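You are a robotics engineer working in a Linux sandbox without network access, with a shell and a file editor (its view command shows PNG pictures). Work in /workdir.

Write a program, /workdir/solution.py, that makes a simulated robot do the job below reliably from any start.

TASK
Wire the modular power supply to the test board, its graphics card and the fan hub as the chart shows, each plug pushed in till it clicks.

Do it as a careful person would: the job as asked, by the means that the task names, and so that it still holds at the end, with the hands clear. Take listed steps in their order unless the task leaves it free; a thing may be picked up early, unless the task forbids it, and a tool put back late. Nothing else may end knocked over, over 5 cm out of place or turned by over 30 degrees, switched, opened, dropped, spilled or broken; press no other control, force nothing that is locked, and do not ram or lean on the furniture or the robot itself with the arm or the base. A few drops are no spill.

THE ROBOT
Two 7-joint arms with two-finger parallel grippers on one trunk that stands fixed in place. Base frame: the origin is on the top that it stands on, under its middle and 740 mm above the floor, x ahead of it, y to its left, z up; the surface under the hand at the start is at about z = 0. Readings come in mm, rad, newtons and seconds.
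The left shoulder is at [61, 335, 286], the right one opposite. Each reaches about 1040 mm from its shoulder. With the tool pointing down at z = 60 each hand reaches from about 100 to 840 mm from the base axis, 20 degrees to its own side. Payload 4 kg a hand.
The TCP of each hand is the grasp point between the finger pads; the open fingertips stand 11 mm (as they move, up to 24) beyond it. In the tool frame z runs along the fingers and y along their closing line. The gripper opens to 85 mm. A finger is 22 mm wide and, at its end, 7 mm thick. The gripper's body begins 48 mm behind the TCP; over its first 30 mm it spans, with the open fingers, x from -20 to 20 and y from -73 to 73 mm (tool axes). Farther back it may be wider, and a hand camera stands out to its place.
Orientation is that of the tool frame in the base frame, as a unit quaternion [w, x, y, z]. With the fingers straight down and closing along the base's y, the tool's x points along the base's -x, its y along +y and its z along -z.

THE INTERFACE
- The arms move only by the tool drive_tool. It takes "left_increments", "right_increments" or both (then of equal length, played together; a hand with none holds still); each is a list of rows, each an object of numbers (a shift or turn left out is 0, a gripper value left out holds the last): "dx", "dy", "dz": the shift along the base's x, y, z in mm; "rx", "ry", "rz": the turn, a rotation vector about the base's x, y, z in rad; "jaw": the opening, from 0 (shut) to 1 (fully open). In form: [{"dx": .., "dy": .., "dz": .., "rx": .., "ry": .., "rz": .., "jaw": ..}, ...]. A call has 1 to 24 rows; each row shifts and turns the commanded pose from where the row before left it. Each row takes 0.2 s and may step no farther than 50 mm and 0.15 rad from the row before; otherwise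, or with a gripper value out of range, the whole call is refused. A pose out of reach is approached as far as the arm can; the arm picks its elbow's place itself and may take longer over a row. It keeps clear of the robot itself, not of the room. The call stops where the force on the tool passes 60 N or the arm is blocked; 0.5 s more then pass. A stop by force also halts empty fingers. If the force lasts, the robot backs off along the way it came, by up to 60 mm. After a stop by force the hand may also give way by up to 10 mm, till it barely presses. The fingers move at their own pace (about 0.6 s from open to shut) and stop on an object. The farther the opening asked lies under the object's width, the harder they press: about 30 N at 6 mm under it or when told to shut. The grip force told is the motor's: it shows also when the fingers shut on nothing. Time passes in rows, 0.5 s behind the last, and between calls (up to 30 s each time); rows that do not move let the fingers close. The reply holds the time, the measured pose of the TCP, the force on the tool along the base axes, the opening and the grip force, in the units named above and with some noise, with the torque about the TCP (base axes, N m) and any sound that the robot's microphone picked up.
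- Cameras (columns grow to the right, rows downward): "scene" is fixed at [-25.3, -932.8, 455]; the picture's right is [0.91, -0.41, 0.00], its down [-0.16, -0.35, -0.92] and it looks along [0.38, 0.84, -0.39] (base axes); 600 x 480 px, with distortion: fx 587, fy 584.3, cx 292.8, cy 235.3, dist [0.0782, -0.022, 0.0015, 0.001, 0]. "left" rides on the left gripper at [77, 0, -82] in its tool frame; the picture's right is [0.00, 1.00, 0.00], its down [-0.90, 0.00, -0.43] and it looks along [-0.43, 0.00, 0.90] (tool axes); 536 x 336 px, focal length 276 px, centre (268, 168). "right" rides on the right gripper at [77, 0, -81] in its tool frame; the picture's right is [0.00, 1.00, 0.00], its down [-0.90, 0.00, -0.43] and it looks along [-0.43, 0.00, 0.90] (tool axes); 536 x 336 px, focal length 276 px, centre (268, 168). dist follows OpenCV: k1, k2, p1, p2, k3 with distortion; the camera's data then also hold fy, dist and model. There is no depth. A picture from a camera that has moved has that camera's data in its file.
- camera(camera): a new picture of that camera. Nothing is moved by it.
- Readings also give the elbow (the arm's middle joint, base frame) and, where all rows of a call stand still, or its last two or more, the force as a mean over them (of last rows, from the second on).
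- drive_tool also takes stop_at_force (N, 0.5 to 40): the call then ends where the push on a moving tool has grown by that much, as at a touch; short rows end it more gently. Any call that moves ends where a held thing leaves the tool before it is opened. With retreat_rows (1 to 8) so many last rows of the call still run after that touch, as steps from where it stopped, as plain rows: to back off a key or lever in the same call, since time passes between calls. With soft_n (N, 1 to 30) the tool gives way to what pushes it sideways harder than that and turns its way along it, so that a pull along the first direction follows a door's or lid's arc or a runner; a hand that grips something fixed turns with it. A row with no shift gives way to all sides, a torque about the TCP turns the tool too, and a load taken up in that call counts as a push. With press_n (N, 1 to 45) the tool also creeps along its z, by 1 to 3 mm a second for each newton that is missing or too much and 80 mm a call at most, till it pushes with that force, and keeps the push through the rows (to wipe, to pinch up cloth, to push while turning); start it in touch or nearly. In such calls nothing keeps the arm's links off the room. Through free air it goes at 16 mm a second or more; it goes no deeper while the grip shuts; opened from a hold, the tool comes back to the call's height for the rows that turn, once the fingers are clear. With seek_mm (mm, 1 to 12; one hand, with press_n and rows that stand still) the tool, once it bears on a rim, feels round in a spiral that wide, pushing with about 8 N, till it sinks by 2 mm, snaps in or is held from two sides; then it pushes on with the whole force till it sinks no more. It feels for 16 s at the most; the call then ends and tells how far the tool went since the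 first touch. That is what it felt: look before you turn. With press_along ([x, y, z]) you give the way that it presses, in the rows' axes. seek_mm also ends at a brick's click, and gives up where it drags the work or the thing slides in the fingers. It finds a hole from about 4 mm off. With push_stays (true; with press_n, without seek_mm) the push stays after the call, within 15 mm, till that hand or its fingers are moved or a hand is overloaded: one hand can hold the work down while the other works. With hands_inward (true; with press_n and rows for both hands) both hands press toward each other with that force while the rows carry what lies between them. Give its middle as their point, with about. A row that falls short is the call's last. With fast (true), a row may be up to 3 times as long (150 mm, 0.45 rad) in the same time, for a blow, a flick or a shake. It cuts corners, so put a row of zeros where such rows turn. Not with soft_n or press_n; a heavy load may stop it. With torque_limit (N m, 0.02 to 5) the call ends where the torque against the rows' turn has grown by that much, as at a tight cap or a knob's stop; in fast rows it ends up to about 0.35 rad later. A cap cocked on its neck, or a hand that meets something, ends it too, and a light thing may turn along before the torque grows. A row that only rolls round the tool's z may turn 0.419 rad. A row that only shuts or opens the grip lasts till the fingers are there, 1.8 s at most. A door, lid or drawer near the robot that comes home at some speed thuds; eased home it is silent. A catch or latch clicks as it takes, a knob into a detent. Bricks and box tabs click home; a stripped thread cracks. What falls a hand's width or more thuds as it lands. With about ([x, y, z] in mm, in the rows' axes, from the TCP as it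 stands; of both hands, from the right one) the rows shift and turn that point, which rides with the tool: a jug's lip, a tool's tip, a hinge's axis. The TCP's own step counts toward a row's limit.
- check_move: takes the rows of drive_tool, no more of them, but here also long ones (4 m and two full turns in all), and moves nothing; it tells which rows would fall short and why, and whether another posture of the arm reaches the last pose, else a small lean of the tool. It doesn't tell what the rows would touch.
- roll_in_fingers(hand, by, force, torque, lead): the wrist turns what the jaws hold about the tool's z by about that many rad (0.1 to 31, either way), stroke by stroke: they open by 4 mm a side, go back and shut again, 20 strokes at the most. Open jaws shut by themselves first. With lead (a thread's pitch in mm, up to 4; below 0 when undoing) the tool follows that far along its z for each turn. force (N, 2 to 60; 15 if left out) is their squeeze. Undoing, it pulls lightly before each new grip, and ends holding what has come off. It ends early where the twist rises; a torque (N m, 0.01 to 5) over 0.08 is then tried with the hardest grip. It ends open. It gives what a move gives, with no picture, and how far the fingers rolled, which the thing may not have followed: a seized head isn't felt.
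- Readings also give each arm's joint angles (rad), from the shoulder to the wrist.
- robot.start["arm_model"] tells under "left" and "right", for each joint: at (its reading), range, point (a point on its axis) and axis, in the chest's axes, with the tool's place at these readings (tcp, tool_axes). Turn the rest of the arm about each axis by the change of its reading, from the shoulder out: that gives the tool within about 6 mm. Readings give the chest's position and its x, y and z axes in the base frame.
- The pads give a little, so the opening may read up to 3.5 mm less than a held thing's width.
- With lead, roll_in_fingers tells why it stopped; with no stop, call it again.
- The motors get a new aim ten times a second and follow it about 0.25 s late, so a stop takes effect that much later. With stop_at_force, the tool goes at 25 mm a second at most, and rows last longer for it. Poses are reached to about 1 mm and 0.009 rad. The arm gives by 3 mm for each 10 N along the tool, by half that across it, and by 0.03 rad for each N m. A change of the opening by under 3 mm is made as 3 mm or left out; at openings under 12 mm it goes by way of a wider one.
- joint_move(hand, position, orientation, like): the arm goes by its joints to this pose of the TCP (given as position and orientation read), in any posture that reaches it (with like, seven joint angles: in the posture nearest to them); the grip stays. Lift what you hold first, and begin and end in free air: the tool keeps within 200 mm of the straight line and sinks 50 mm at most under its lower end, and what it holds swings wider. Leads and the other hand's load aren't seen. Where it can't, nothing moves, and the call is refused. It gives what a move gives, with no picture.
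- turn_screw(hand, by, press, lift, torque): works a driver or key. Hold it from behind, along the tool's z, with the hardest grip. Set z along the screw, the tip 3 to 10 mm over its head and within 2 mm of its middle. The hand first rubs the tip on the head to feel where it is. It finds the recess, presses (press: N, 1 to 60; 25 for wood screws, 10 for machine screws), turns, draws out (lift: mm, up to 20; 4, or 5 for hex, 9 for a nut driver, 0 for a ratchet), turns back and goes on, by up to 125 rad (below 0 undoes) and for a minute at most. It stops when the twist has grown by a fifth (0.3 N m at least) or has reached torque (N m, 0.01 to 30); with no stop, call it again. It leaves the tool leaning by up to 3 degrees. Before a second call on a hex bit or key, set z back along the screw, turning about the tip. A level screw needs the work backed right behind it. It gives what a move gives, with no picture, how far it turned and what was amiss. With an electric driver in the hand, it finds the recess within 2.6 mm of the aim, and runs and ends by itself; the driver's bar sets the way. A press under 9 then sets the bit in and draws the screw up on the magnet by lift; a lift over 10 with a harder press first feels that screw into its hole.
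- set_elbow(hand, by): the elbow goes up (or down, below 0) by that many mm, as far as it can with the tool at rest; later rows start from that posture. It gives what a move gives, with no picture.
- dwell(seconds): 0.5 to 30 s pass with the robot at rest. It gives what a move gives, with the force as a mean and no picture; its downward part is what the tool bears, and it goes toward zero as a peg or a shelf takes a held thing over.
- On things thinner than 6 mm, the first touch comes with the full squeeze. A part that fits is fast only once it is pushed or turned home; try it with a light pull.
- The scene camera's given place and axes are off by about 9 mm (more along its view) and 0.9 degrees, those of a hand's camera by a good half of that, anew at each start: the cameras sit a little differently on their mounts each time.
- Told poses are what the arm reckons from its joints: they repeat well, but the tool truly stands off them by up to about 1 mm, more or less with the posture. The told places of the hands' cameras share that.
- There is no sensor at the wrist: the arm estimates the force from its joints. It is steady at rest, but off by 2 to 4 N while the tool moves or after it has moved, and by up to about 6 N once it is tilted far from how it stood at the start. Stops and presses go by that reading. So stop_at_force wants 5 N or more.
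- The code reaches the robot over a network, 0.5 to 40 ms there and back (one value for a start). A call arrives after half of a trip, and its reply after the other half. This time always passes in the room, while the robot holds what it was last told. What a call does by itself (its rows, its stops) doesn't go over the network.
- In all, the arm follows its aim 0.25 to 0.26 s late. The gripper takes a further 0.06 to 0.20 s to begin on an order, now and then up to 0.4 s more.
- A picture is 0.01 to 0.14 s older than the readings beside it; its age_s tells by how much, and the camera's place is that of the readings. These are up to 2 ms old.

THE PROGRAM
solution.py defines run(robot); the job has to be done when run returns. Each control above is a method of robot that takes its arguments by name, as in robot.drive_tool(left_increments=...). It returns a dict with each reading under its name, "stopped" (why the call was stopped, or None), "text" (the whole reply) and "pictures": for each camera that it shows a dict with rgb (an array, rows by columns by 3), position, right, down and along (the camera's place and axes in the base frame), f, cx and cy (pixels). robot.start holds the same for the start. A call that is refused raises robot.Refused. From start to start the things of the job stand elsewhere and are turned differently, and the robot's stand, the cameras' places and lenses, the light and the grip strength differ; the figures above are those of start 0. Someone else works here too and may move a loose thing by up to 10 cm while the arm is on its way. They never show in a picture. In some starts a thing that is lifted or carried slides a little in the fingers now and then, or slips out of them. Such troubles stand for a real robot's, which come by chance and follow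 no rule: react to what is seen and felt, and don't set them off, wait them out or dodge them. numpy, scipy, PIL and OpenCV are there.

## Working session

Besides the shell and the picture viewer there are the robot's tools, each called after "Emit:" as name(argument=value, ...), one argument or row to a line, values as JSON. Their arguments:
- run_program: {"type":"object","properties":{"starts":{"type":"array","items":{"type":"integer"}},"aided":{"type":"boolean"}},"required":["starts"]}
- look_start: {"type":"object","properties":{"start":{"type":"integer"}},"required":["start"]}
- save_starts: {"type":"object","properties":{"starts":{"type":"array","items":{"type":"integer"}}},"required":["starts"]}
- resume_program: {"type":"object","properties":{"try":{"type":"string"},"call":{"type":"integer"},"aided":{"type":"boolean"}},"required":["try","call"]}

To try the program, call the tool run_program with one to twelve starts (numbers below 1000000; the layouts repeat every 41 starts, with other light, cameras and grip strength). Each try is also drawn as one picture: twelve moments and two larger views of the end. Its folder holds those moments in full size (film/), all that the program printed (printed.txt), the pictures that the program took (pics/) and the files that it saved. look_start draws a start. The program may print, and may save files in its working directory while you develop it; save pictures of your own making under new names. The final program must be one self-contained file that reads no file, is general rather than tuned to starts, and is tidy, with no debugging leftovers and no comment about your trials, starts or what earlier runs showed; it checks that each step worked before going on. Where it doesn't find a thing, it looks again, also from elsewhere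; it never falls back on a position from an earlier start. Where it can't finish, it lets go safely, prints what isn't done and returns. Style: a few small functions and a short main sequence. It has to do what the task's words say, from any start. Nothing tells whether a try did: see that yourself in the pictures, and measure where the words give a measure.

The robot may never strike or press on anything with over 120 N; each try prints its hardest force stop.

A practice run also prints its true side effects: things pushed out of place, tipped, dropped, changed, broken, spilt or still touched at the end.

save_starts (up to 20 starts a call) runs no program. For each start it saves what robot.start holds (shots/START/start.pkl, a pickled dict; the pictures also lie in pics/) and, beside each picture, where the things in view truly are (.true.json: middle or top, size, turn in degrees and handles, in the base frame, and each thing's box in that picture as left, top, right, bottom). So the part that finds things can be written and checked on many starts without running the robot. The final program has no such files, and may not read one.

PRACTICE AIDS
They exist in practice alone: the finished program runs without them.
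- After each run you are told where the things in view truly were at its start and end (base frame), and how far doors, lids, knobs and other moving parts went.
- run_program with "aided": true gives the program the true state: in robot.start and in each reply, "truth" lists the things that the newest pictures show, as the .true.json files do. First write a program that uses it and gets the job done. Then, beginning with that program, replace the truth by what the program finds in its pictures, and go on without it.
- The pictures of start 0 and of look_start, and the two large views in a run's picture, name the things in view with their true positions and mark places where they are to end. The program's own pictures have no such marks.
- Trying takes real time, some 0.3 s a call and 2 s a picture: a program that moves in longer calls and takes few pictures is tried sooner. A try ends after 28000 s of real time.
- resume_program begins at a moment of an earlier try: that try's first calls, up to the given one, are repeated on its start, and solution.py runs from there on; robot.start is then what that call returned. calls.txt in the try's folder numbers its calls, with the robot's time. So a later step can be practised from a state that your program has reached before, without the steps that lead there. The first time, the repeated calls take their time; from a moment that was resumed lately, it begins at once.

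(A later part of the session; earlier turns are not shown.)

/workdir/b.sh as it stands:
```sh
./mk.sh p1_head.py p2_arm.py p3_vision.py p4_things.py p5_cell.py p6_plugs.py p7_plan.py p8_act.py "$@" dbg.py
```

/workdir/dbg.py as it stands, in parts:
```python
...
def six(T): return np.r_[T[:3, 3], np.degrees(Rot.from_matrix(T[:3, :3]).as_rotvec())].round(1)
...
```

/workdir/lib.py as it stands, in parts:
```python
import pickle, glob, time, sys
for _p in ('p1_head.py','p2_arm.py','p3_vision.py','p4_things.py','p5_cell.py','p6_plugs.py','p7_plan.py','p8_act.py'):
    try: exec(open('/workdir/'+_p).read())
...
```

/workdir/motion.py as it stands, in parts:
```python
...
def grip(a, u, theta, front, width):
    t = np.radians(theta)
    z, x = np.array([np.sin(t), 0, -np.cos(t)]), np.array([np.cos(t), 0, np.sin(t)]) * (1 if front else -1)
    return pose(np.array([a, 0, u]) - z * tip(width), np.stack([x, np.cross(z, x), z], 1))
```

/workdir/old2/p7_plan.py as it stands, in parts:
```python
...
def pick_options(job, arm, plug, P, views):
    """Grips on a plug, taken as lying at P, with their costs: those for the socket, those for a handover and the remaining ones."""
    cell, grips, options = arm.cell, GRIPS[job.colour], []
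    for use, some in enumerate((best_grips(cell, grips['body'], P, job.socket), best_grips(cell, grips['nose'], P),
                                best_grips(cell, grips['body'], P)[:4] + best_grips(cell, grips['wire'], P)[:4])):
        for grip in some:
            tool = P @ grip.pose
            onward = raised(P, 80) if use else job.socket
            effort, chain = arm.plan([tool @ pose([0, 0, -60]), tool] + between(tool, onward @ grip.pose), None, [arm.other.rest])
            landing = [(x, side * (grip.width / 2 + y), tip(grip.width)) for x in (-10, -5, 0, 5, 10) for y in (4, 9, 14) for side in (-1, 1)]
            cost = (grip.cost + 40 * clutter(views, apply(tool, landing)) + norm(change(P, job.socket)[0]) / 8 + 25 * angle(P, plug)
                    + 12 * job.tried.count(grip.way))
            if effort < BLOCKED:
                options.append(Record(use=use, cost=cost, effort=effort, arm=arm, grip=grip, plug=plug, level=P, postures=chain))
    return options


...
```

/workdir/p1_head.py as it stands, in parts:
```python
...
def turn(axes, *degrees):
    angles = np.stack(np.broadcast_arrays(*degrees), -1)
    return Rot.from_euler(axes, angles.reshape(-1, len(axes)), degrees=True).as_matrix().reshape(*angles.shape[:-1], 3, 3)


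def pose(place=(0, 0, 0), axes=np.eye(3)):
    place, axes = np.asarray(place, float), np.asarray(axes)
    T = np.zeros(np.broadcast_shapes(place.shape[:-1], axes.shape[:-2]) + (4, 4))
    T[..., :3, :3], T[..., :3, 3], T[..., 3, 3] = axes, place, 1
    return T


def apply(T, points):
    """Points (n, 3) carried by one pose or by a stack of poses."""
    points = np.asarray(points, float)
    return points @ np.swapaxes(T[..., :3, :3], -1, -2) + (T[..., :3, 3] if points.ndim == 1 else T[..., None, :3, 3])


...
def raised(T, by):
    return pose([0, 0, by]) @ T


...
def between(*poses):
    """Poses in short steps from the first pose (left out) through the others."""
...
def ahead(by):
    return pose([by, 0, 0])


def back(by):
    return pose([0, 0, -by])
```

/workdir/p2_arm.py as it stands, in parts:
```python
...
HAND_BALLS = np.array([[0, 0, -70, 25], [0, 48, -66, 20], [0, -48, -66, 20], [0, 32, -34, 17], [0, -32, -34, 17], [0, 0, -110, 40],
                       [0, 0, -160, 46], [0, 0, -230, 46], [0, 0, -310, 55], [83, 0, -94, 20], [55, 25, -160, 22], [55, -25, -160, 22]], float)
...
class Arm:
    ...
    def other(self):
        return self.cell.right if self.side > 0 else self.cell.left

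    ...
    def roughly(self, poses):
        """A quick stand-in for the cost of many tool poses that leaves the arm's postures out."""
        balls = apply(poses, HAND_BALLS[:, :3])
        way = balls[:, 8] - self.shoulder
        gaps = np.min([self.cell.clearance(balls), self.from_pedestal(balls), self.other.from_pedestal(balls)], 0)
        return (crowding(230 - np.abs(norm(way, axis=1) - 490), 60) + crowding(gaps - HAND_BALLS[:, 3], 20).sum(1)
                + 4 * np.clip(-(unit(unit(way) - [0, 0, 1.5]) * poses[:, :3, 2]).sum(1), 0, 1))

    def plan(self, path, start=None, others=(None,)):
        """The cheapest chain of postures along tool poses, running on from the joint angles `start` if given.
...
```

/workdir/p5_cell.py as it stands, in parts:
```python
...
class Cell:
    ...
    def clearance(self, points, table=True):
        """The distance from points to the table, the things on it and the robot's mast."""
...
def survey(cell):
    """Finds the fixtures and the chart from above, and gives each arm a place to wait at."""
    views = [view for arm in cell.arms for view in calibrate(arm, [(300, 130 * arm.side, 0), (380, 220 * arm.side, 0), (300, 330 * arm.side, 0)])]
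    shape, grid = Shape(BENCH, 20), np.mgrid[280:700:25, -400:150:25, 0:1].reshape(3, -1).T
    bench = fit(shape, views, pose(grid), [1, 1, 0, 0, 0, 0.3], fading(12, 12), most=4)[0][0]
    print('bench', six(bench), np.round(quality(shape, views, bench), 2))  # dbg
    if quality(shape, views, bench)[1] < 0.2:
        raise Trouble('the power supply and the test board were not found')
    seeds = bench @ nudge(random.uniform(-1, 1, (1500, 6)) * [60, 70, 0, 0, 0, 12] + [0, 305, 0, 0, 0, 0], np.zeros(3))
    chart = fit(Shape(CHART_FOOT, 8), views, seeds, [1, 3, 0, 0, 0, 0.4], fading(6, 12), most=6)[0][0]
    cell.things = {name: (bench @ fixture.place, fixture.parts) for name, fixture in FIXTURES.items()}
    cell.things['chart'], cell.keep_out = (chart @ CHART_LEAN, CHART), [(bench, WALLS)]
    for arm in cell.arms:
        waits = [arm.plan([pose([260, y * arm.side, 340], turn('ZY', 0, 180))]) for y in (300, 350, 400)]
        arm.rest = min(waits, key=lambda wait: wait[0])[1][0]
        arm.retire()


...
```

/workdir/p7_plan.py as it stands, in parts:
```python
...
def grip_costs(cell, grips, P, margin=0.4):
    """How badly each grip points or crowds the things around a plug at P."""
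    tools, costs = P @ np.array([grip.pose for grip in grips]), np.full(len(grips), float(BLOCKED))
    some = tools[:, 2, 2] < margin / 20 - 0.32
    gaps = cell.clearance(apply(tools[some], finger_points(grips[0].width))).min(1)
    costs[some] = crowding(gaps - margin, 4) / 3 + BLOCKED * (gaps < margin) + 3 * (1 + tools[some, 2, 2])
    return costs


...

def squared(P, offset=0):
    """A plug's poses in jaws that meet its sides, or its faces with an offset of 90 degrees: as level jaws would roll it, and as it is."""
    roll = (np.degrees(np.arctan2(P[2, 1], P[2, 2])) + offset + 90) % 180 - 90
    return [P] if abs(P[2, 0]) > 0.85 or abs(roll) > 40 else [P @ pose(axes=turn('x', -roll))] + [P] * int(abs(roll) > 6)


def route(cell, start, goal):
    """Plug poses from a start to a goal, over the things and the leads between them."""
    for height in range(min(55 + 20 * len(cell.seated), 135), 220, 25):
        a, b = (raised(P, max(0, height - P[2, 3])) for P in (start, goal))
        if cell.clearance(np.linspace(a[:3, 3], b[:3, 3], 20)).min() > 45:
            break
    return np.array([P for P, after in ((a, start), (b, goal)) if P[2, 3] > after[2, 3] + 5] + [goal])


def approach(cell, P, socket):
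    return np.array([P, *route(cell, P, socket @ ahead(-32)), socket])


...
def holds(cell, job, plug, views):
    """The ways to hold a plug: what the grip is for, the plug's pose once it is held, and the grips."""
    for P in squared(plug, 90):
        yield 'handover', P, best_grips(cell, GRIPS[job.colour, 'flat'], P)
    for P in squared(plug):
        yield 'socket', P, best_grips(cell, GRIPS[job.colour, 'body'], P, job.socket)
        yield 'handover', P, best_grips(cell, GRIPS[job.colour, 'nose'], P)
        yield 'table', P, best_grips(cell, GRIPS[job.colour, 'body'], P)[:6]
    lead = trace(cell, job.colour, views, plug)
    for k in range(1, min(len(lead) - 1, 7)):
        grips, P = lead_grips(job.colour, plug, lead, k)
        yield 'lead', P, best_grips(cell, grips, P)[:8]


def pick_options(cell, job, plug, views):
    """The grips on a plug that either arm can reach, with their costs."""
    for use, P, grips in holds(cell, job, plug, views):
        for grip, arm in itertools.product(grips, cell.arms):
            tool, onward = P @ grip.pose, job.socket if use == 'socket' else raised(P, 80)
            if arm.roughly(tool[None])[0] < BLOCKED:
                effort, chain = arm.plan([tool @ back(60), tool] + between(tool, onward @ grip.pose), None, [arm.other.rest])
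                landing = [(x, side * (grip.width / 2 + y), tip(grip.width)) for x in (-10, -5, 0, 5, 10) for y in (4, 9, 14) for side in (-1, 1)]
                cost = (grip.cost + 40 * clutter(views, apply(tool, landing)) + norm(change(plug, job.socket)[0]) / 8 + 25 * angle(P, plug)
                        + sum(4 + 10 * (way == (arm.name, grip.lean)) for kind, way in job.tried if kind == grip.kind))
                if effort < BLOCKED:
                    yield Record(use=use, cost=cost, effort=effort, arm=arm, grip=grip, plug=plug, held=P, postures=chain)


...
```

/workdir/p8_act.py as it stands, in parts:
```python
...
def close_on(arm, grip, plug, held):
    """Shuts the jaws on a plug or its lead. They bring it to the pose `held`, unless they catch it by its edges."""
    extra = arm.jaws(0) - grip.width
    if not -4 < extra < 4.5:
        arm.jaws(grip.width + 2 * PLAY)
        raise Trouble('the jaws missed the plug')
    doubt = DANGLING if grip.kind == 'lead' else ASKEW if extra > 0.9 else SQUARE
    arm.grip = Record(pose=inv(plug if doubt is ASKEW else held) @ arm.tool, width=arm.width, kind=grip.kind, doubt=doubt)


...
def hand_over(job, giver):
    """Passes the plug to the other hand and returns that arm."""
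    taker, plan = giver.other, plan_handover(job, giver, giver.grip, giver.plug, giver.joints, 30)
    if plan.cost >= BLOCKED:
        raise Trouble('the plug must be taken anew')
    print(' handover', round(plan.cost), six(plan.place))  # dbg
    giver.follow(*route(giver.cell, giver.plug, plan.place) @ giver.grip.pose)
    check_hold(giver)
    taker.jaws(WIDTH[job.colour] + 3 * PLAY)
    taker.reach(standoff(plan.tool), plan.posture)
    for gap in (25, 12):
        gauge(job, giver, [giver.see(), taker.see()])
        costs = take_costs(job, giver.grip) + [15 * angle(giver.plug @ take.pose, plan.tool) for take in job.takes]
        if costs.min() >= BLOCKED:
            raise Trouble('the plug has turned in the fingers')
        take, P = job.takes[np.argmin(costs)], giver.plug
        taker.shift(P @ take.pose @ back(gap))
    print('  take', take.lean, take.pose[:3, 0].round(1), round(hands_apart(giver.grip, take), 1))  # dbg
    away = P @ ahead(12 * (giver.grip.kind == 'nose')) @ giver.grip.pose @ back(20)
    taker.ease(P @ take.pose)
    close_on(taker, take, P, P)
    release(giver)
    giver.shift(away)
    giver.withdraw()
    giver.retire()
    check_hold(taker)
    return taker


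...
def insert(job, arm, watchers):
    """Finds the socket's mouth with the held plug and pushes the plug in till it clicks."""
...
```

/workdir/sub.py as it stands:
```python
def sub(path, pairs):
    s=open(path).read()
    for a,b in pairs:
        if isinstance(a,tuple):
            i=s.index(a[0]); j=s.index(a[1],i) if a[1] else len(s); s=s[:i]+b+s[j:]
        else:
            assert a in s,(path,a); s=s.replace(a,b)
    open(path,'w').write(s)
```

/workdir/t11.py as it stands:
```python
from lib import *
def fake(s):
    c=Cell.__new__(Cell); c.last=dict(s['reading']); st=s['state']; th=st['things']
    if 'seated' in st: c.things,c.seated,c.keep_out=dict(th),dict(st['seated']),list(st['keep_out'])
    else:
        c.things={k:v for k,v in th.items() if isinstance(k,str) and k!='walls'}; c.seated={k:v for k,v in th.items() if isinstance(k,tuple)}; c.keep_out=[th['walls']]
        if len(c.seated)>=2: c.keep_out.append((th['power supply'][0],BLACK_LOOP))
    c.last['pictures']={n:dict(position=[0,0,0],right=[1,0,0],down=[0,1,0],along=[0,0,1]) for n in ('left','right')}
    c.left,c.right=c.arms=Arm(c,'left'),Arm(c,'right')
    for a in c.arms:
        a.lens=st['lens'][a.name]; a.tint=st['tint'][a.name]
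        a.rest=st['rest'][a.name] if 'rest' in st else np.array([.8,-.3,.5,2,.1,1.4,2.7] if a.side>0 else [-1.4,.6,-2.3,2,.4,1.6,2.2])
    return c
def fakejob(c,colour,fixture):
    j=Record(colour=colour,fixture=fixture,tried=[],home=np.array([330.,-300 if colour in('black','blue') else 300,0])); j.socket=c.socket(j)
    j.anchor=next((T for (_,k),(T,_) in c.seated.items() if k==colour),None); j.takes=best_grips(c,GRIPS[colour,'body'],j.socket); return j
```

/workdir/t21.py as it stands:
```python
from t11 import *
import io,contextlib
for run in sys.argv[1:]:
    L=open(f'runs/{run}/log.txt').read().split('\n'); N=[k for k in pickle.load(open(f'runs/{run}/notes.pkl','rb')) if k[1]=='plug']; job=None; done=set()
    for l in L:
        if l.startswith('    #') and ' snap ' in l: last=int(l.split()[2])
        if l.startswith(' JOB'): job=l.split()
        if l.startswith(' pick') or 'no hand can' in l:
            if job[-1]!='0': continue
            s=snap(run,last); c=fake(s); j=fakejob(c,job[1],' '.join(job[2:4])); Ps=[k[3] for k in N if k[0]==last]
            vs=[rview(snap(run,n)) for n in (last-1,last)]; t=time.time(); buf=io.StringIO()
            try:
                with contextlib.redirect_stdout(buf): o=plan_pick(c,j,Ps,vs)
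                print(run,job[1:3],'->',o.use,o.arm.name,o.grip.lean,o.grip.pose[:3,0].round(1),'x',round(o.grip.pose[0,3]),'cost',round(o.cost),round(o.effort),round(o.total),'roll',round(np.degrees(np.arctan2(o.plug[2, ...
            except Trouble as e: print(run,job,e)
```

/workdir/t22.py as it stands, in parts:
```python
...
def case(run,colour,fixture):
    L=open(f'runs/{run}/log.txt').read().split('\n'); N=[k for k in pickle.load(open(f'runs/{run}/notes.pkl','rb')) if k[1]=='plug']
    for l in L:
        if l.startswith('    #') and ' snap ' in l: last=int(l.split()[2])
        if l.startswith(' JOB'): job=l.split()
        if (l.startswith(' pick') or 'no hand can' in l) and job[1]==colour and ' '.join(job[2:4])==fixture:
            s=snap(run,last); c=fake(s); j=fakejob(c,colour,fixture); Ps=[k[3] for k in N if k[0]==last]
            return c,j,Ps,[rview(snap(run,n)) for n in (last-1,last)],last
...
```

```bash
cd /workdir && cat > t23.py <<'E'
from t22 import *
c,j,Ps,vs,last=case(*sys.argv[1:4])
B=c.things['power supply'][0]
for P in Ps:
  print('plug',six(inv(B)@P),P[:3,:3].round(2).tolist())
  for use,H,grips in holds(c,j,P,vs):
    if len(sys.argv)>4 and use not in sys.argv[4]: continue
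    for g in grips:
        T=H@g.pose; balls=apply(T,HAND_BALLS[:,:3])
        print(use,g.kind,g.lean,'z',T[:3,2].round(1),'x',T[:3,0].round(1),'gaps',(c.clearance(balls)-HAND_BALLS[:,3]).round().astype(int),[(round(a.roughly(T[None])[0]),round(a.plan([T@back(60),T],None,[a.other.rest])[0])) for a in c.arms])
E
python t23.py 017_start3 red "power supply"; python t23.py 017_start9 red "power supply" handover; python t22.py 017_start3 black "power supply" | cut -c1-220
```

```text
plug [-188.94  331.62    9.4    84.22  112.62   22.12] [[-0.16, 0.74, 0.65], [0.93, 0.33, -0.14], [-0.32, 0.58, -0.75]]
handover nose 170 z [ 0.  -0.1 -1. ] x [ 0.2 -1.   0.1] gaps [ 25  24  51  21  34  24  56 120 189  16  67  77] [(355, 215), (0, 1160)]
handover nose 170 z [ 0.  -0.1 -1. ] x [-0.2  1.  -0.1] gaps [ 25  51  24  34  21  24  56 120 189  88 120 111] [(354, 217), (0, 1156)]
handover nose 160 z [-0.  0. -1.] x [ 0.2 -1.  -0. ] gaps [ 12  11  42  13  26   8  43 110 179  10  59  71] [(244, 221), (6, 942)]
handover nose 160 z [-0.  0. -1.] x [-0.2  1.   0. ] gaps [ 12  42  11  26  13   8  43 110 179  98 105  95] [(242, 221), (5, 937)]
handover nose 150 z [-0.   0.2 -1. ] x [ 0.2 -1.  -0.2] gaps [  0  -3  33   4  18  -2  37 106 170   9  49  65] [(353, 362), (349, 367)]
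handover nose 150 z [-0.   0.2 -1. ] x [-0.2  1.   0.2] gaps [  0  33  -3  18   4  -2  37 106 170  81  93  83] [(352, 362), (347, 363)]
handover nose -180 z [ 0.1 -0.3 -0.9] x [ 0.2 -0.9  0.3] gaps [ 39  37  61  29  42  40  72 134 202  23  76  86] [(414, 215), (5, 1326)]
handover nose -180 z [ 0.1 -0.3 -0.9] x [-0.2  0.9 -0.3] gaps [ 39  61  37  42  29  40  72 134 202  70 137 128] [(414, 216), (5, 1322)]
table body 150 z [-0.   0.2 -1. ] x [ 0.2 -1.  -0.2] gaps [ -7 -10  26 -11   5  -3  38 106 162  12  49  63] [(588, 597), (584, 598)]
table body 150 z [-0.   0.2 -1. ] x [-0.2  1.   0.2] gaps [ -7  26 -10   5 -11  -3  38 106 162  66  87  77] [(586, 598), (583, 595)]
table body -170 z [ 0.1 -0.5 -0.9] x [ 0.2 -0.9  0.5] gaps [ 34  32  56  19  32  40  74 139 190  31  82  92] [(418, 217), (225, 1265)]
table body -170 z [ 0.1 -0.5 -0.9] x [-0.2  0.9 -0.5] gaps [ 34  56  32  32  19  40  74 139 190  53 122 122] [(418, 217), (225, 1260)]
table body -180 z [ 0.1 -0.3 -0.9] x [ 0.2 -0.9  0.3] gaps [ 23  21  50  13  27  27  62 127 196  27  75  84] [(405, 215), (3, 1076)]
table body -180 z [ 0.1 -0.3 -0.9] x [-0.2  0.9 -0.3] gaps [ 23  50  21  27  13  27  62 127 196  73 123 114] [(405, 217), (3, 1072)]
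lead lead 15 z [-0.3 -0.1 -0.9] x [-0.1  1.  -0.1] gaps [ 30  28   8   8  -6  44  83 143 191  60 114  97] [(140, 144), (140, 143)]
lead lead 15 z [-0.3 -0.1 -0.9] x [ 0.1 -1.   0.1] gaps [ 30   8  28  -6   8  44  83 143 191  13  87  76] [(141, 142), (141, 148)]
plug [-123.57  326.64   14.21 -116.74  -68.69   84.14] [[0.11, 0.42, -0.9], [0.8, -0.58, -0.18], [-0.6, -0.7, -0.4]]
handover flat 20 z [-0.  -0.3 -1. ] x [ 0.1  0.9 -0.3] gaps [ 48  48  52  27  35  68  97 152 214  75 144 144] [(6, 111), (0, 463)]
handover flat 20 z [-0.  -0.3 -1. ] x [-0.1 -0.9  0.3] gaps [ 48  52  48  35  27  68  97 152 214  63  91 121] [(6, 110), (0, 464)]
handover flat 10 z [-0.1 -0.4 -0.9] x [ 0.1  0.9 -0.4] gaps [ 56  55  63  34  40  76 111 167 185  54 123 123] [(136, 112), (0, 548)]
handover flat 10 z [-0.1 -0.4 -0.9] x [-0.1 -0.9  0.4] gaps [ 56  63  55  40  34  76 111 167 185  69 104 131] [(136, 114), (0, 554)]
snap 13 bench [461.8  -92.44   0.     0.     0.     0.05]
plug in bench [   1.88 -237.93    5.05    0.16   -0.12   20.14] [[0.94, -0.35, -0.0], [0.35, 0.94, -0.0], [0.0, 0.0, 1.0]]
[[ -20. -246.    5.]
 [ -29. -250.    6.]
 [ -38. -254.    7.]
 [ -47. -258.    8.]
 [ -56. -261.   10.]
 [ -66. -264.   11.]
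 [ -75. -267.   12.]
 [ -85. -269.   14.]
 [ -94. -272.   15.]]
handover 0 []
socket 14 [(0, np.float64(9.6)), (-10, np.float64(10.5)), (10, np.float64(12.0)), (40, np.float64(13.6)), (50, np.float64(14.2)), (60, np.float64(16.8)), (70, np.float64(20.3))]
handover 16 [(0, np.float64(11.8)), (10, np.float64(13.4)), (20, np.float64(13.6)), (-10, np.float64(14.9)), (-70, np.float64(15.3)), (30, np.float64(15.6)), (-60, np.float64(15.8)), (-50, np.float64(16.6))]
table 6 [(0, np.float64(7.8)), (-10, np.float64(8.8)), (10, np.float64(8.8))]
lead 6 [(0, np.float64(6.1)), (15, np.float64(6.8)), (-15, np.float64(10.9))]
lead 8 [(0, np.float64(6.6)), (15, np.float64(6.7)), (-15, np.float64(11.3)), (30, np.float64(11.4))]
lead 8 [(15, np.float64(7.0)), (0, np.float64(7.2)), (30, np.float64(8.5)), (-15, np.float64(8.8))]
lead 8 [(15, np.float64(7.0)), (0, np.float64(7.1)), (30, np.float64(8.6)), (-15, np.float64(8.7))]
lead 8 [(15, np.float64(7.4)), (0, np.float64(7.5)), (30, np.float64(8.8)), (-15, np.float64(9.0))]
lead 8 [(15, np.float64(8.3)), (0, np.float64(8.3)), (30, np.float64(8.8)), (-15, np.float64(9.0))]
    handover right 0 49.0 0.6
    handover right 0 49.0 1.9
    handover right 10 49.4 0.6
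    handover right 10 49.4 1.8
    handover right 20 49.6 2.0
    handover right 20 49.6 3.0
    handover right -10 50.9 0.7
    handover right -10 50.9 2.1
    table right 0 43.8 0.5
    table right 0 43.8 1.8
    table right -10 44.7 0.7
    table right -10 44.7 2.0
    table right 10 44.8 0.6
    table right 10 44.8 1.8
    lead right 0 49.0 0.5
    lead right 0 49.0 2.0
    lead right 15 49.6 0.7
    lead right 15 49.6 2.1
    lead right -15 51.1 0.8
    lead right -15 51.1 2.4
    lead right 0 44.9 0.5
    lead right 0 44.9 1.9
    lead right 15 45.5 1.1
    lead right 15 45.5 2.5
    lead right -15 49.5 0.8
    lead right -15 49.5 2.3
    lead right 0 45.3 0.5
    lead right 0 45.3 1.9
    lead right 15 45.7 2.0
    lead right 15 45.7 3.2
    lead right -15 47.0 0.7
    lead right -15 47.0 2.2
    lead right 0 45.9 0.5
    lead right 0 45.9 1.8
    lead right 15 46.5 3.2
    lead right 15 46.5 4.2
    lead right -15 47.8 0.7
    lead right -15 47.8 2.1
    lead right 0 46.4 0.5
    lead right 0 46.4 1.7
    lead right 15 48.2 6.0
    lead right 15 48.2 6.3
    lead right -15 48.1 0.7
    lead right -15 48.1 2.0
    lead right 0 48.4 0.5
    lead right 0 48.4 1.7
    lead right 15 48.9 7.2
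    lead right 15 48.9 8.1
    lead right -15 48.9 0.7
    lead right -15 48.9 1.9
plug in bench [ -27.28 -157.44    5.01   -0.2    -1.11   19.91] [[0.94, -0.34, -0.02], [0.34, 0.94, 0.0], [0.02, -0.01, 1.0]]
[[ -49. -165.    5.]
 [ -58. -168.    5.]
 [ -68. -171.    5.]
 [ -77. -175.    5.]
 [ -87. -178.    6.]
 [ -96. -182.    6.]
 [-105. -187.    7.]
 [-114. -191.    7.]
 [-123. -195.    8.]]
handover 0 []
socket 14 [(0, np.float64(9.9)), (-10, np.float64(10.6)), (10, np.float64(12.4)), (40, np.float64(13.7)), (50, np.float64(14.4)), (60, np.float64(17.0)), (70, np.float64(20.4))]
handover 16 [(0, np.float64(11.8)), (10, np.float64(13.4)), (20, np.float64(13.6)), (-10, np.float64(14.7)), (-70, np.float64(15.2)), (30, np.float64(15.5)), (-60, np.float64(15.7)), (-50, np.float64(16.5))]
table 6 [(0, np.float64(8.0)), (-10, np.float64(8.8)), (10, np.float64(9.0))]
lead 4 [(0, np.float64(6.5)), (15, np.float64(11.0))]
lead 4 [(0, np.float64(7.5)), (15, np.float64(11.8))]
lead 4 [(0, np.float64(8.4)), (15, np.float64(12.3))]
lead 6 [(0, np.float64(9.0)), (15, np.float64(12.8)), (-15, np.float64(13.7))]
lead 6 [(0, np.float64(9.7)), (15, np.float64(10.9)), (-15, np.float64(14.4))]
lead 8 [(0, np.float64(10.4)), (15, np.float64(11.2)), (-15, np.float64(15.0)), (30, np.float64(16.0))]
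    handover left 0 37.3 7.1
    handover right 0 37.3 1.0
    handover left 0 37.3 2.9
    handover right 0 37.3 1.8
    handover left 10 38.9 8.5
    handover right 10 38.9 0.7
    handover left 10 38.9 3.9
    handover right 10 38.9 1.5
    handover right 20 39.0 6.5
    handover right 20 39.0 7.1
    handover left -10 40.1 8.2
    handover right -10 40.1 1.8
    handover left -10 40.1 4.0
    handover right -10 40.1 2.7
    table left 0 33.4 6.8
    table right 0 33.4 0.7
    table left 0 33.4 2.6
    table right 0 33.4 1.4
    table left -10 34.2 7.0
    table right -10 34.2 0.8
    table left -10 34.2 2.9
    table right -10 34.2 1.7
    table left 10 34.4 10.6
    table right 10 34.4 1.2
    table left 10 34.4 6.2
    table right 10 34.4 1.9
    lead left 0 36.6 6.7
    lead right 0 36.6 0.7
    lead left 0 36.6 2.5
    lead right 0 36.6 1.4
    lead right 15 41.2 4.9
    lead right 15 41.2 5.3
    lead left -15 41.4 7.6
    lead right -15 41.4 0.8
    lead left -15 41.4 3.4
    lead right -15 41.4 1.7
    lead left 0 34.1 6.9
    lead right 0 34.1 0.6
    lead left 0 34.1 2.5
    lead right 0 34.1 1.4
    lead right 15 37.9 6.4
    lead right 15 37.9 6.9
    lead left -15 38.8 7.2
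    lead right -15 38.8 0.8
    lead left -15 38.8 3.1
    lead right -15 38.8 1.7
    lead left 0 34.6 7.4
    lead right 0 34.6 0.6
    lead left 0 34.6 2.7
    lead right 0 34.6 1.5
    lead right 15 35.9 8.6
    lead right 15 35.9 9.2
    lead left -15 39.2 6.9
    lead right -15 39.2 0.8
    lead left -15 39.2 2.9
    lead right -15 39.2 1.7
    lead left 0 35.1 9.6
    lead right 0 35.1 0.7
    lead left 0 35.1 4.7
    lead right 0 35.1 1.6
    lead left -15 36.9 6.7
    lead right -15 36.9 0.7
    lead left -15 36.9 2.7
    lead right -15 36.9 1.7
    lead left 0 36.7 12.6
    lead right 0 36.7 1.1
    lead left 0 36.7 8.0
    lead right 0 36.7 2.1
    lead left -15 38.5 6.6
    lead right -15 38.5 0.7
    lead left -15 38.5 2.6
    lead right -15 38.5 1.6
    lead left 0 39.9 12.2
    lead right 0 39.9 1.0
    lead left 0 39.9 7.4
    lead right 0 39.9 2.1
    lead left -15 43.2 6.5
    lead right -15 43.2 0.7
    lead left -15 43.2 2.6
    lead right -15 43.2 1.7
  option handover left 0 [-1. -0.  0.] 13 37.3 2.9 178.7
  option handover left 10 [-1.  -0.  -0.2] 12 38.9 3.9 180.8
  option handover left -10 [-1.  -0.   0.2] 17 40.1 4.0 182.1
  option handover left 0 [1. 0. 0.] 13 37.3 7.1 103.4
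  option handover left 10 [1.  0.  0.2] 12 38.9 8.5 109.3
  option handover right 0 [1. 0. 0.] 13 37.3 1.0 100.5
  option handover right 0 [-1. -0.  0.] 13 37.3 1.8 178.1
  option handover right 10 [1.  0.  0.2] 12 38.9 0.7 179.2
  option handover right 10 [-1.  -0.  -0.2] 12 38.9 1.5 179.6
  option handover right -10 [ 1.   0.  -0.2] 17 40.1 1.8 99.7
  option lead left 0 [-1. -0. -0.] -43 34.3 2.5 185.6
  option lead right 0 [ 1. -0.  0.] -43 34.3 0.7 184.7
  option lead right 0 [-1. -0. -0.] -43 34.3 1.4 185.0
  option table left 0 [-1. -0.  0.] -6 33.4 2.6 94.7
  option table left -10 [-1.  -0.   0.2] -6 34.2 2.9 95.7
  option table left 0 [1. 0. 0.] -6 33.4 6.8 96.8
  option table left 10 [-1.  -0.  -0.2] -5 34.4 6.2 97.5
  option table left -10 [ 1.   0.  -0.2] -6 34.2 7.0 97.7
  option table right 0 [1. 0. 0.] -6 33.4 0.7 93.8
  option table right 0 [-1. -0.  0.] -6 33.4 1.4 94.2
```

```bash
cd /workdir && cat > /tmp/e.py <<'E'
import sys; sys.path.insert(0,'/workdir')
from sub import sub
sub('p7_plan.py', [
(('def squared','def route'), '''def rolled(P, offset=0):
    """The poses that jaws can roll a plug into, if they meet its sides or, with an offset of 90 degrees, its faces."""
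    roll = (np.degrees(np.arctan2(P[2, 1], P[2, 2])) + offset + 90) % 180 - 90
    if abs(P[2, 0]) > 0.85:
        return [P]
    return [P @ pose(axes=turn('x', jaws - roll)) for jaws in range(-60, 61, 15) if abs(jaws - roll) < 40 - abs(jaws) / 2 + abs(roll) / 3]


'''),
('squared(plug','rolled(plug'),
('''            tool, onward = P @ grip.pose, job.socket if use == 'socket' else raised(P, 80)
''','''            tool = P @ grip.pose
'''),
('''    for use, P, grips in holds(cell, job, plug, views):
''','''    for use, P, grips in holds(cell, job, plug, views):
        onward = approach(cell, P, job.socket) if use == 'socket' else np.array([P, raised(P, 80)])
'''),
('between(tool, onward @ grip.pose)','between(*onward @ grip.pose)'),
])
sub('p5_cell.py',[('[260, y * arm.side, 340]','[250, y * arm.side, 400]'),('for y in (300, 350, 400)]','for y in (430, 400)]')])
sub('t11.py',[("    return c\ndef fakejob","    for a in c.arms:\n        if 'seated' not in st: a.rest=min([a.plan([pose([250,y*a.side,400],turn('ZY',0,180))]) for y in (430,400)],key=lambda w:w[0])[1][0]\n    return c\ndef fakejob")])
E
python /tmp/e.py; (python t21.py 017_start3 017_start9 > /tmp/a.txt &  python t21.py 017_start10 017_start17 > /tmp/b.txt; wait); cat /tmp/a.txt /tmp/b.txt
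```

```text
017_start3 ['black', 'power'] -> socket right 0 [1. 0. 0.] x -14 cost 35 2 38 roll 0 6s
017_start3 ['black', 'test'] -> table left 10 [-1.  -0.  -0.2] x -7 cost 39 2 100 roll -2 12s
017_start3 ['blue', 'power'] -> socket right -10 [ 1.   0.  -0.2] x -12 cost 42 8 51 roll 0 5s
017_start3 ['blue', 'fan'] -> socket left 120 [ 0.5 -0.  -0.9] x -23 cost 49 8 55 roll -158 6s
017_start3 ['white', 'test'] -> handover left 0 [1. 0. 0.] x 13 cost 22 2 41 roll 0 9s
017_start3 ['white', 'power'] -> socket right 20 [0.9 0.  0.3] x -21 cost 67 8 73 roll -58 6s
017_start3 ['red', 'test'] -> handover left 0 [-1. -0.  0.] x 13 cost 53 3 76 roll 1 8s
017_start3 ['red', 'power'] -> handover right 160 [ 0.9 -0.  -0.3] x 9 cost 74 6 113 roll 142 6s
017_start9 ['black', 'power'] -> socket left -10 [-1.  -0.   0.2] x -11 cost 34 13 52 roll 0 4s
017_start9 ['black', 'test'] -> table right 0 [-1. -0.  0.] x -6 cost 56 1 117 roll 0 10s
017_start9 ['blue', 'power'] -> socket right -10 [ 1.   0.  -0.2] x -12 cost 54 6 63 roll 0 5s
017_start9 ['blue', 'fan'] -> socket right 50 [-0.6 -0.  -0.8] x -22 cost 78 3 82 roll 16 11s
017_start9 ['white', 'test'] -> handover right 10 [-1.  -0.  -0.2] x 11 cost 39 2 60 roll 0 8s
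017_start9 ['white', 'power'] -> socket left -30 [ 0.9  0.  -0.5] x -4 cost 57 4 61 roll -1 5s
017_start9 ['red', 'test'] -> socket right 70 [0.3 0.  0.9] x -24 cost 56 12 66 roll 1 8s
017_start9 ['red', 'power'] -> lead right 45 [ 0.7 -0.6 -0.3] x -82 cost 57 2 90 roll -120 9s
017_start10 ['black', 'power'] -> socket right 0 [-1. -0.  0.] x -14 cost 29 3 32 roll -1 5s
017_start10 ['black', 'test'] -> socket left 60 [0.5 0.  0.9] x -20 cost 46 11 55 roll 1 3s
017_start10 ['blue', 'power'] -> socket right 0 [-1. -0.  0.] x -14 cost 41 3 44 roll 1 6s
017_start10 ['blue', 'fan'] -> socket left 70 [0.3 0.  0.9] x -24 cost 45 7 50 roll 1 4s
017_start10 ['white', 'test'] -> handover left 0 [-1. -0.  0.] x 13 cost 25 2 45 roll -1 8s
017_start10 ['white', 'power'] -> handover right 170 [ 1.  -0.  -0.2] x 12 cost 56 2 101 roll 159 17s
017_start10 ['red', 'test'] -> handover left 0 [-1. -0.  0.] x 13 cost 49 5 72 roll 0 9s
017_start10 ['red', 'power'] -> lead right 45 [ 0.7 -0.7 -0.1] x -97 cost 62 2 93 roll -97 5s
017_start17 ['black', 'power'] -> socket right 0 [1. 0. 0.] x -14 cost 26 3 29 roll -1 5s
017_start17 ['black', 'test'] -> socket left 60 [0.5 0.  0.9] x -20 cost 45 10 55 roll 0 3s
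017_start17 ['blue', 'fan'] -> socket left 70 [0.3 0.  0.9] x -24 cost 44 8 50 roll 1 3s
017_start17 ['white', 'test'] -> handover right 0 [-1. -0.  0.] x 13 cost 29 3 50 roll 1 9s
017_start17 ['white', 'power'] -> socket left -20 [ 0.9  0.  -0.3] x -9 cost 68 2 71 roll -27 6s
017_start17 ['red', 'test'] -> handover left 0 [1. 0. 0.] x 13 cost 45 2 64 roll -1 11s
017_start17 ['red', 'power'] -> handover left 0 [-1. -0. -0.] x 14 cost 59 1 83 roll -101 6s
```

```bash
cd /workdir && cat > /tmp/e.py <<'E'
import sys; sys.path.insert(0,'/workdir')
from sub import sub
sub('p8_act.py', [
("if not -4 < extra < 4.5:","if not -4 - 3 * (grip.kind == 'flat') < extra < 4.5:"),
("ahead(12 * (giver.grip.kind == 'nose'))","ahead(12 * (giver.grip.kind != 'lead'))"),
])
E
python /tmp/e.py; ./b.sh; python -c "import solution"
```

```text
(no output)
```

Emit:
run_program(
  starts=[3,9,10,17],
  aided=true,
)

```text
start 3: the program ran to its end; ended at 3692 s after 2154 calls; force stops 37, the hardest at 71 N; side effects: none; picture: runs/019_start3/film.png
truly, at the start (base frame, mm): twenty-four-pin power lead middle [353.0, -325.0, 6.0]; black twenty-four-pin plug middle [426.0, -252.0, 7.0], turned -70.0 degrees; black twenty-four-pin plug middle [456.0, -333.0, 7.0], turned -70.0 degrees; eight-pin power lead middle [250.0, 298.0, 4.0]; white eight-pin plug middle [363.0, 329.0, 7.0], turned -88.0 degrees; white eight-pin plug middle [365.0, 277.0, 7.0], turned -88.0 degrees; six-pin power lead middle [210.0, 410.0, 4.0]; red six-pin plug middle [312.0, 450.0, 7.0], turned -82.0 degrees; red six-pin plug middle [319.0, 400.0, 7.0], turned -82.0 degrees; four-pin power lead middle [190.0, -412.0, 3.0]; blue four-pin plug middle [265.0, -353.0, 7.0], turned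 -68.0 degrees; blue four-pin plug middle [285.0, -403.0, 7.0], turned -68.0 degrees; wiring chart middle [572.0, 221.0, 133.0], turned -88.0 degrees
truly, at the end (base frame, mm): twenty-four-pin power lead middle [297.0, 33.0, 76.0]; black twenty-four-pin plug middle [363.0, -2.0, 15.0], turned -145.0 degrees; black twenty-four-pin plug middle [322.0, -38.0, 16.0], turned -121.0 degrees; eight-pin power lead middle [339.0, 155.0, 70.0]; white eight-pin plug middle [413.0, 167.0, 42.0], turned -89.0 degrees; white eight-pin plug middle [398.0, 150.0, 37.0], turned -62.0 degrees; six-pin power lead middle [274.0, -28.0, 118.0]; red six-pin plug middle [368.0, -132.0, 66.0], turned -93.0 degrees; red six-pin plug middle [249.0, 62.0, 126.0], turned 90.0 degrees; four-pin power lead middle [268.0, -89.0, 41.0]; blue four-pin plug middle [229.0, -93.0, 36.0], turned -90.0 degrees; blue four-pin plug middle [369.0, -133.0, 32.0], turned -90.0 degrees
6 ok; 2 pops;  taken anew; bla-t: the plug did not click; blu-p: the plug did not find the socket; blu-f: the jaws missed the plug; blu-f: the jaws missed the plug; whi-t: the plug did not click; whi-p: no loose white plug was found; whi-p: no loose white plug was found; whi-p: no loose white plug was found; red-p: the plug must be taken anew

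start 9: the program ran to its end; ended at 3204 s after 1949 calls; force stops 8, the hardest at 88 N; side effects: none; picture: runs/019_start9/film.png
truly, at the start (base frame, mm): twenty-four-pin power lead middle [195.0, -414.0, 6.0]; black twenty-four-pin plug middle [259.0, -333.0, 7.0], turned -63.0 degrees; black twenty-four-pin plug middle [298.0, -410.0, 7.0], turned -63.0 degrees; eight-pin power lead middle [120.0, 172.0, 6.0]; white eight-pin plug middle [227.0, 219.0, 8.0], turned -79.0 degrees; six-pin power lead middle [252.0, 222.0, 4.0]; red six-pin plug middle [341.0, 285.0, 7.0], turned -67.0 degrees; red six-pin plug middle [361.0, 239.0, 7.0], turned -68.0 degrees; four-pin power lead middle [330.0, -517.0, 3.0]; blue four-pin plug middle [421.0, -487.0, 7.0], turned -88.0 degrees; blue four-pin plug middle [423.0, -541.0, 7.0], turned -88.0 degrees; wiring chart middle [517.0, 139.0, 133.0], turned -94.0 degrees
truly, at the end (base frame, mm): twenty-four-pin power lead middle [231.0, -238.0, 18.0]; black twenty-four-pin plug middle [318.0, -157.0, 31.0], turned -89.0 degrees; black twenty-four-pin plug middle [314.0, -345.0, 7.0], turned -123.0 degrees; eight-pin power lead middle [295.0, -49.0, 55.0]; white eight-pin plug middle [319.0, -157.0, 55.0], turned -86.0 degrees; white eight-pin plug middle [364.0, 67.0, 42.0], turned -91.0 degrees; six-pin power lead middle [210.0, -143.0, 121.0]; red six-pin plug middle [317.0, -234.0, 67.0], turned -87.0 degrees; red six-pin plug middle [199.0, -38.0, 127.0], turned 90.0 degrees; four-pin power lead middle [196.0, -190.0, 48.0]; blue four-pin plug middle [318.0, -232.0, 32.0], turned -94.0 degrees; blue four-pin plug middle [179.0, -193.0, 36.0], turned -90.0 degrees
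5 ok; 0 pops; e socket; blu-p: the plug did not click; whi-t: no loose white plug was found; whi-p: the plug did not click; whi-p: the plug did not click; whi-p: the jaws missed the plug; red-t: something is in the way of the right hand; red-p: the plug must be taken anew; red-p: the plug did not click; red-p: the plug did not find the socket

start 10: the program ran to its end; ended at 2410 s after 1494 calls; force stops 14, the hardest at 76 N; side effects: none; picture: runs/019_start10/film.png
truly, at the start (base frame, mm): twenty-four-pin power lead middle [310.0, -333.0, 6.0]; black twenty-four-pin plug middle [379.0, -256.0, 7.0], turned -66.0 degrees; black twenty-four-pin plug middle [414.0, -334.0, 7.0], turned -66.0 degrees; eight-pin power lead middle [243.0, 220.0, 4.0]; white eight-pin plug middle [350.0, 267.0, 7.0], turned -79.0 degrees; white eight-pin plug middle [360.0, 216.0, 7.0], turned -79.0 degrees; six-pin power lead middle [218.0, 382.0, 4.0]; red six-pin plug middle [327.0, 375.0, 7.0], turned -107.0 degrees; red six-pin plug middle [313.0, 327.0, 7.0], turned -107.0 degrees; four-pin power lead middle [268.0, -455.0, 3.0]; blue four-pin plug middle [363.0, -448.0, 7.0], turned -102.0 degrees; blue four-pin plug middle [352.0, -501.0, 7.0], turned -102.0 degrees; wiring chart middle [605.0, 217.0, 133.0], turned -88.0 degrees
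truly, at the end (base frame, mm): twenty-four-pin power lead middle [308.0, -100.0, 79.0]; black twenty-four-pin plug middle [418.0, -106.0, 31.0], turned -92.0 degrees; black twenty-four-pin plug middle [275.0, -106.0, 23.0], turned -159.0 degrees; eight-pin power lead middle [339.0, 165.0, 41.0]; white eight-pin plug middle [192.0, 256.0, 8.0], turned -156.0 degrees; white eight-pin plug middle [462.0, 117.0, 42.0], turned -90.0 degrees; six-pin power lead middle [338.0, -72.0, 85.0]; red six-pin plug middle [299.0, 12.0, 127.0], turned 88.0 degrees; red six-pin plug middle [418.0, -182.0, 65.0], turned -95.0 degrees; four-pin power lead middle [301.0, -142.0, 42.0]; blue four-pin plug middle [419.0, -183.0, 32.0], turned -91.0 degrees; blue four-pin plug middle [279.0, -143.0, 36.0], turned -90.0 degrees
6 ok; 1 pops; k; bla-t: the left arm did not get there: stopped (left hand): ; bla-t: no hand can get at the black plug; blu-p: the plug did not find the socket; whi-p: the plug did not click; whi-p: the plug did not click; whi-p: the plug did not find the socket; red-t: the left arm did not get there: None; red-t: the plug is no longer there

start 17: the program ran to its end; ended at 3930 s after 2168 calls; force stops 0; side effects: none; picture: runs/019_start17/film.png
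truly, at the start (base frame, mm): twenty-four-pin power lead middle [307.0, -302.0, 6.0]; black twenty-four-pin plug middle [374.0, -223.0, 7.0], turned -65.0 degrees; black twenty-four-pin plug middle [411.0, -301.0, 7.0], turned -65.0 degrees; eight-pin power lead middle [239.0, 295.0, 6.0]; white eight-pin plug middle [357.0, 275.0, 7.0], turned -109.0 degrees; white eight-pin plug middle [333.0, 232.0, 7.0], turned -109.0 degrees; six-pin power lead middle [341.0, 289.0, 4.0]; red six-pin plug middle [451.0, 292.0, 7.0], turned -102.0 degrees; red six-pin plug middle [441.0, 243.0, 7.0], turned -102.0 degrees; four-pin power lead middle [324.0, -460.0, 3.0]; blue four-pin plug middle [419.0, -469.0, 7.0], turned -112.0 degrees; blue four-pin plug middle [399.0, -519.0, 7.0], turned -112.0 degrees; wiring chart middle [611.0, 227.0, 133.0], turned -93.0 degrees
truly, at the end (base frame, mm): twenty-four-pin power lead middle [284.0, -132.0, 21.0]; black twenty-four-pin plug middle [418.0, -107.0, 30.0], turned -91.0 degrees; black twenty-four-pin plug middle [311.0, -212.0, 27.0], turned -125.0 degrees; eight-pin power lead middle [390.0, 102.0, 50.0]; white eight-pin plug middle [458.0, 123.0, 45.0], turned -99.0 degrees; white eight-pin plug middle [492.0, 102.0, 18.0], turned -90.0 degrees; six-pin power lead middle [325.0, -65.0, 113.0]; red six-pin plug middle [419.0, -183.0, 66.0], turned -90.0 degrees; red six-pin plug middle [299.0, 12.0, 126.0], turned 89.0 degrees; four-pin power lead middle [295.0, -143.0, 21.0]; blue four-pin plug middle [419.0, -183.0, 32.0], turned -90.0 degrees; blue four-pin plug middle [263.0, -199.0, 14.0], turned -139.0 degrees
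4 ok; 0 pops; blue plug was found; blu-f: no loose blue plug was found; whi-t: the plug did not click; whi-t: something is in the way of the left hand; whi-t: the plug slipped out of the fingers; whi-p: no loose white plug was found; whi-p: no loose white plug was found; whi-p: no loose white plug was found; red-p: the plug must be taken anew
```

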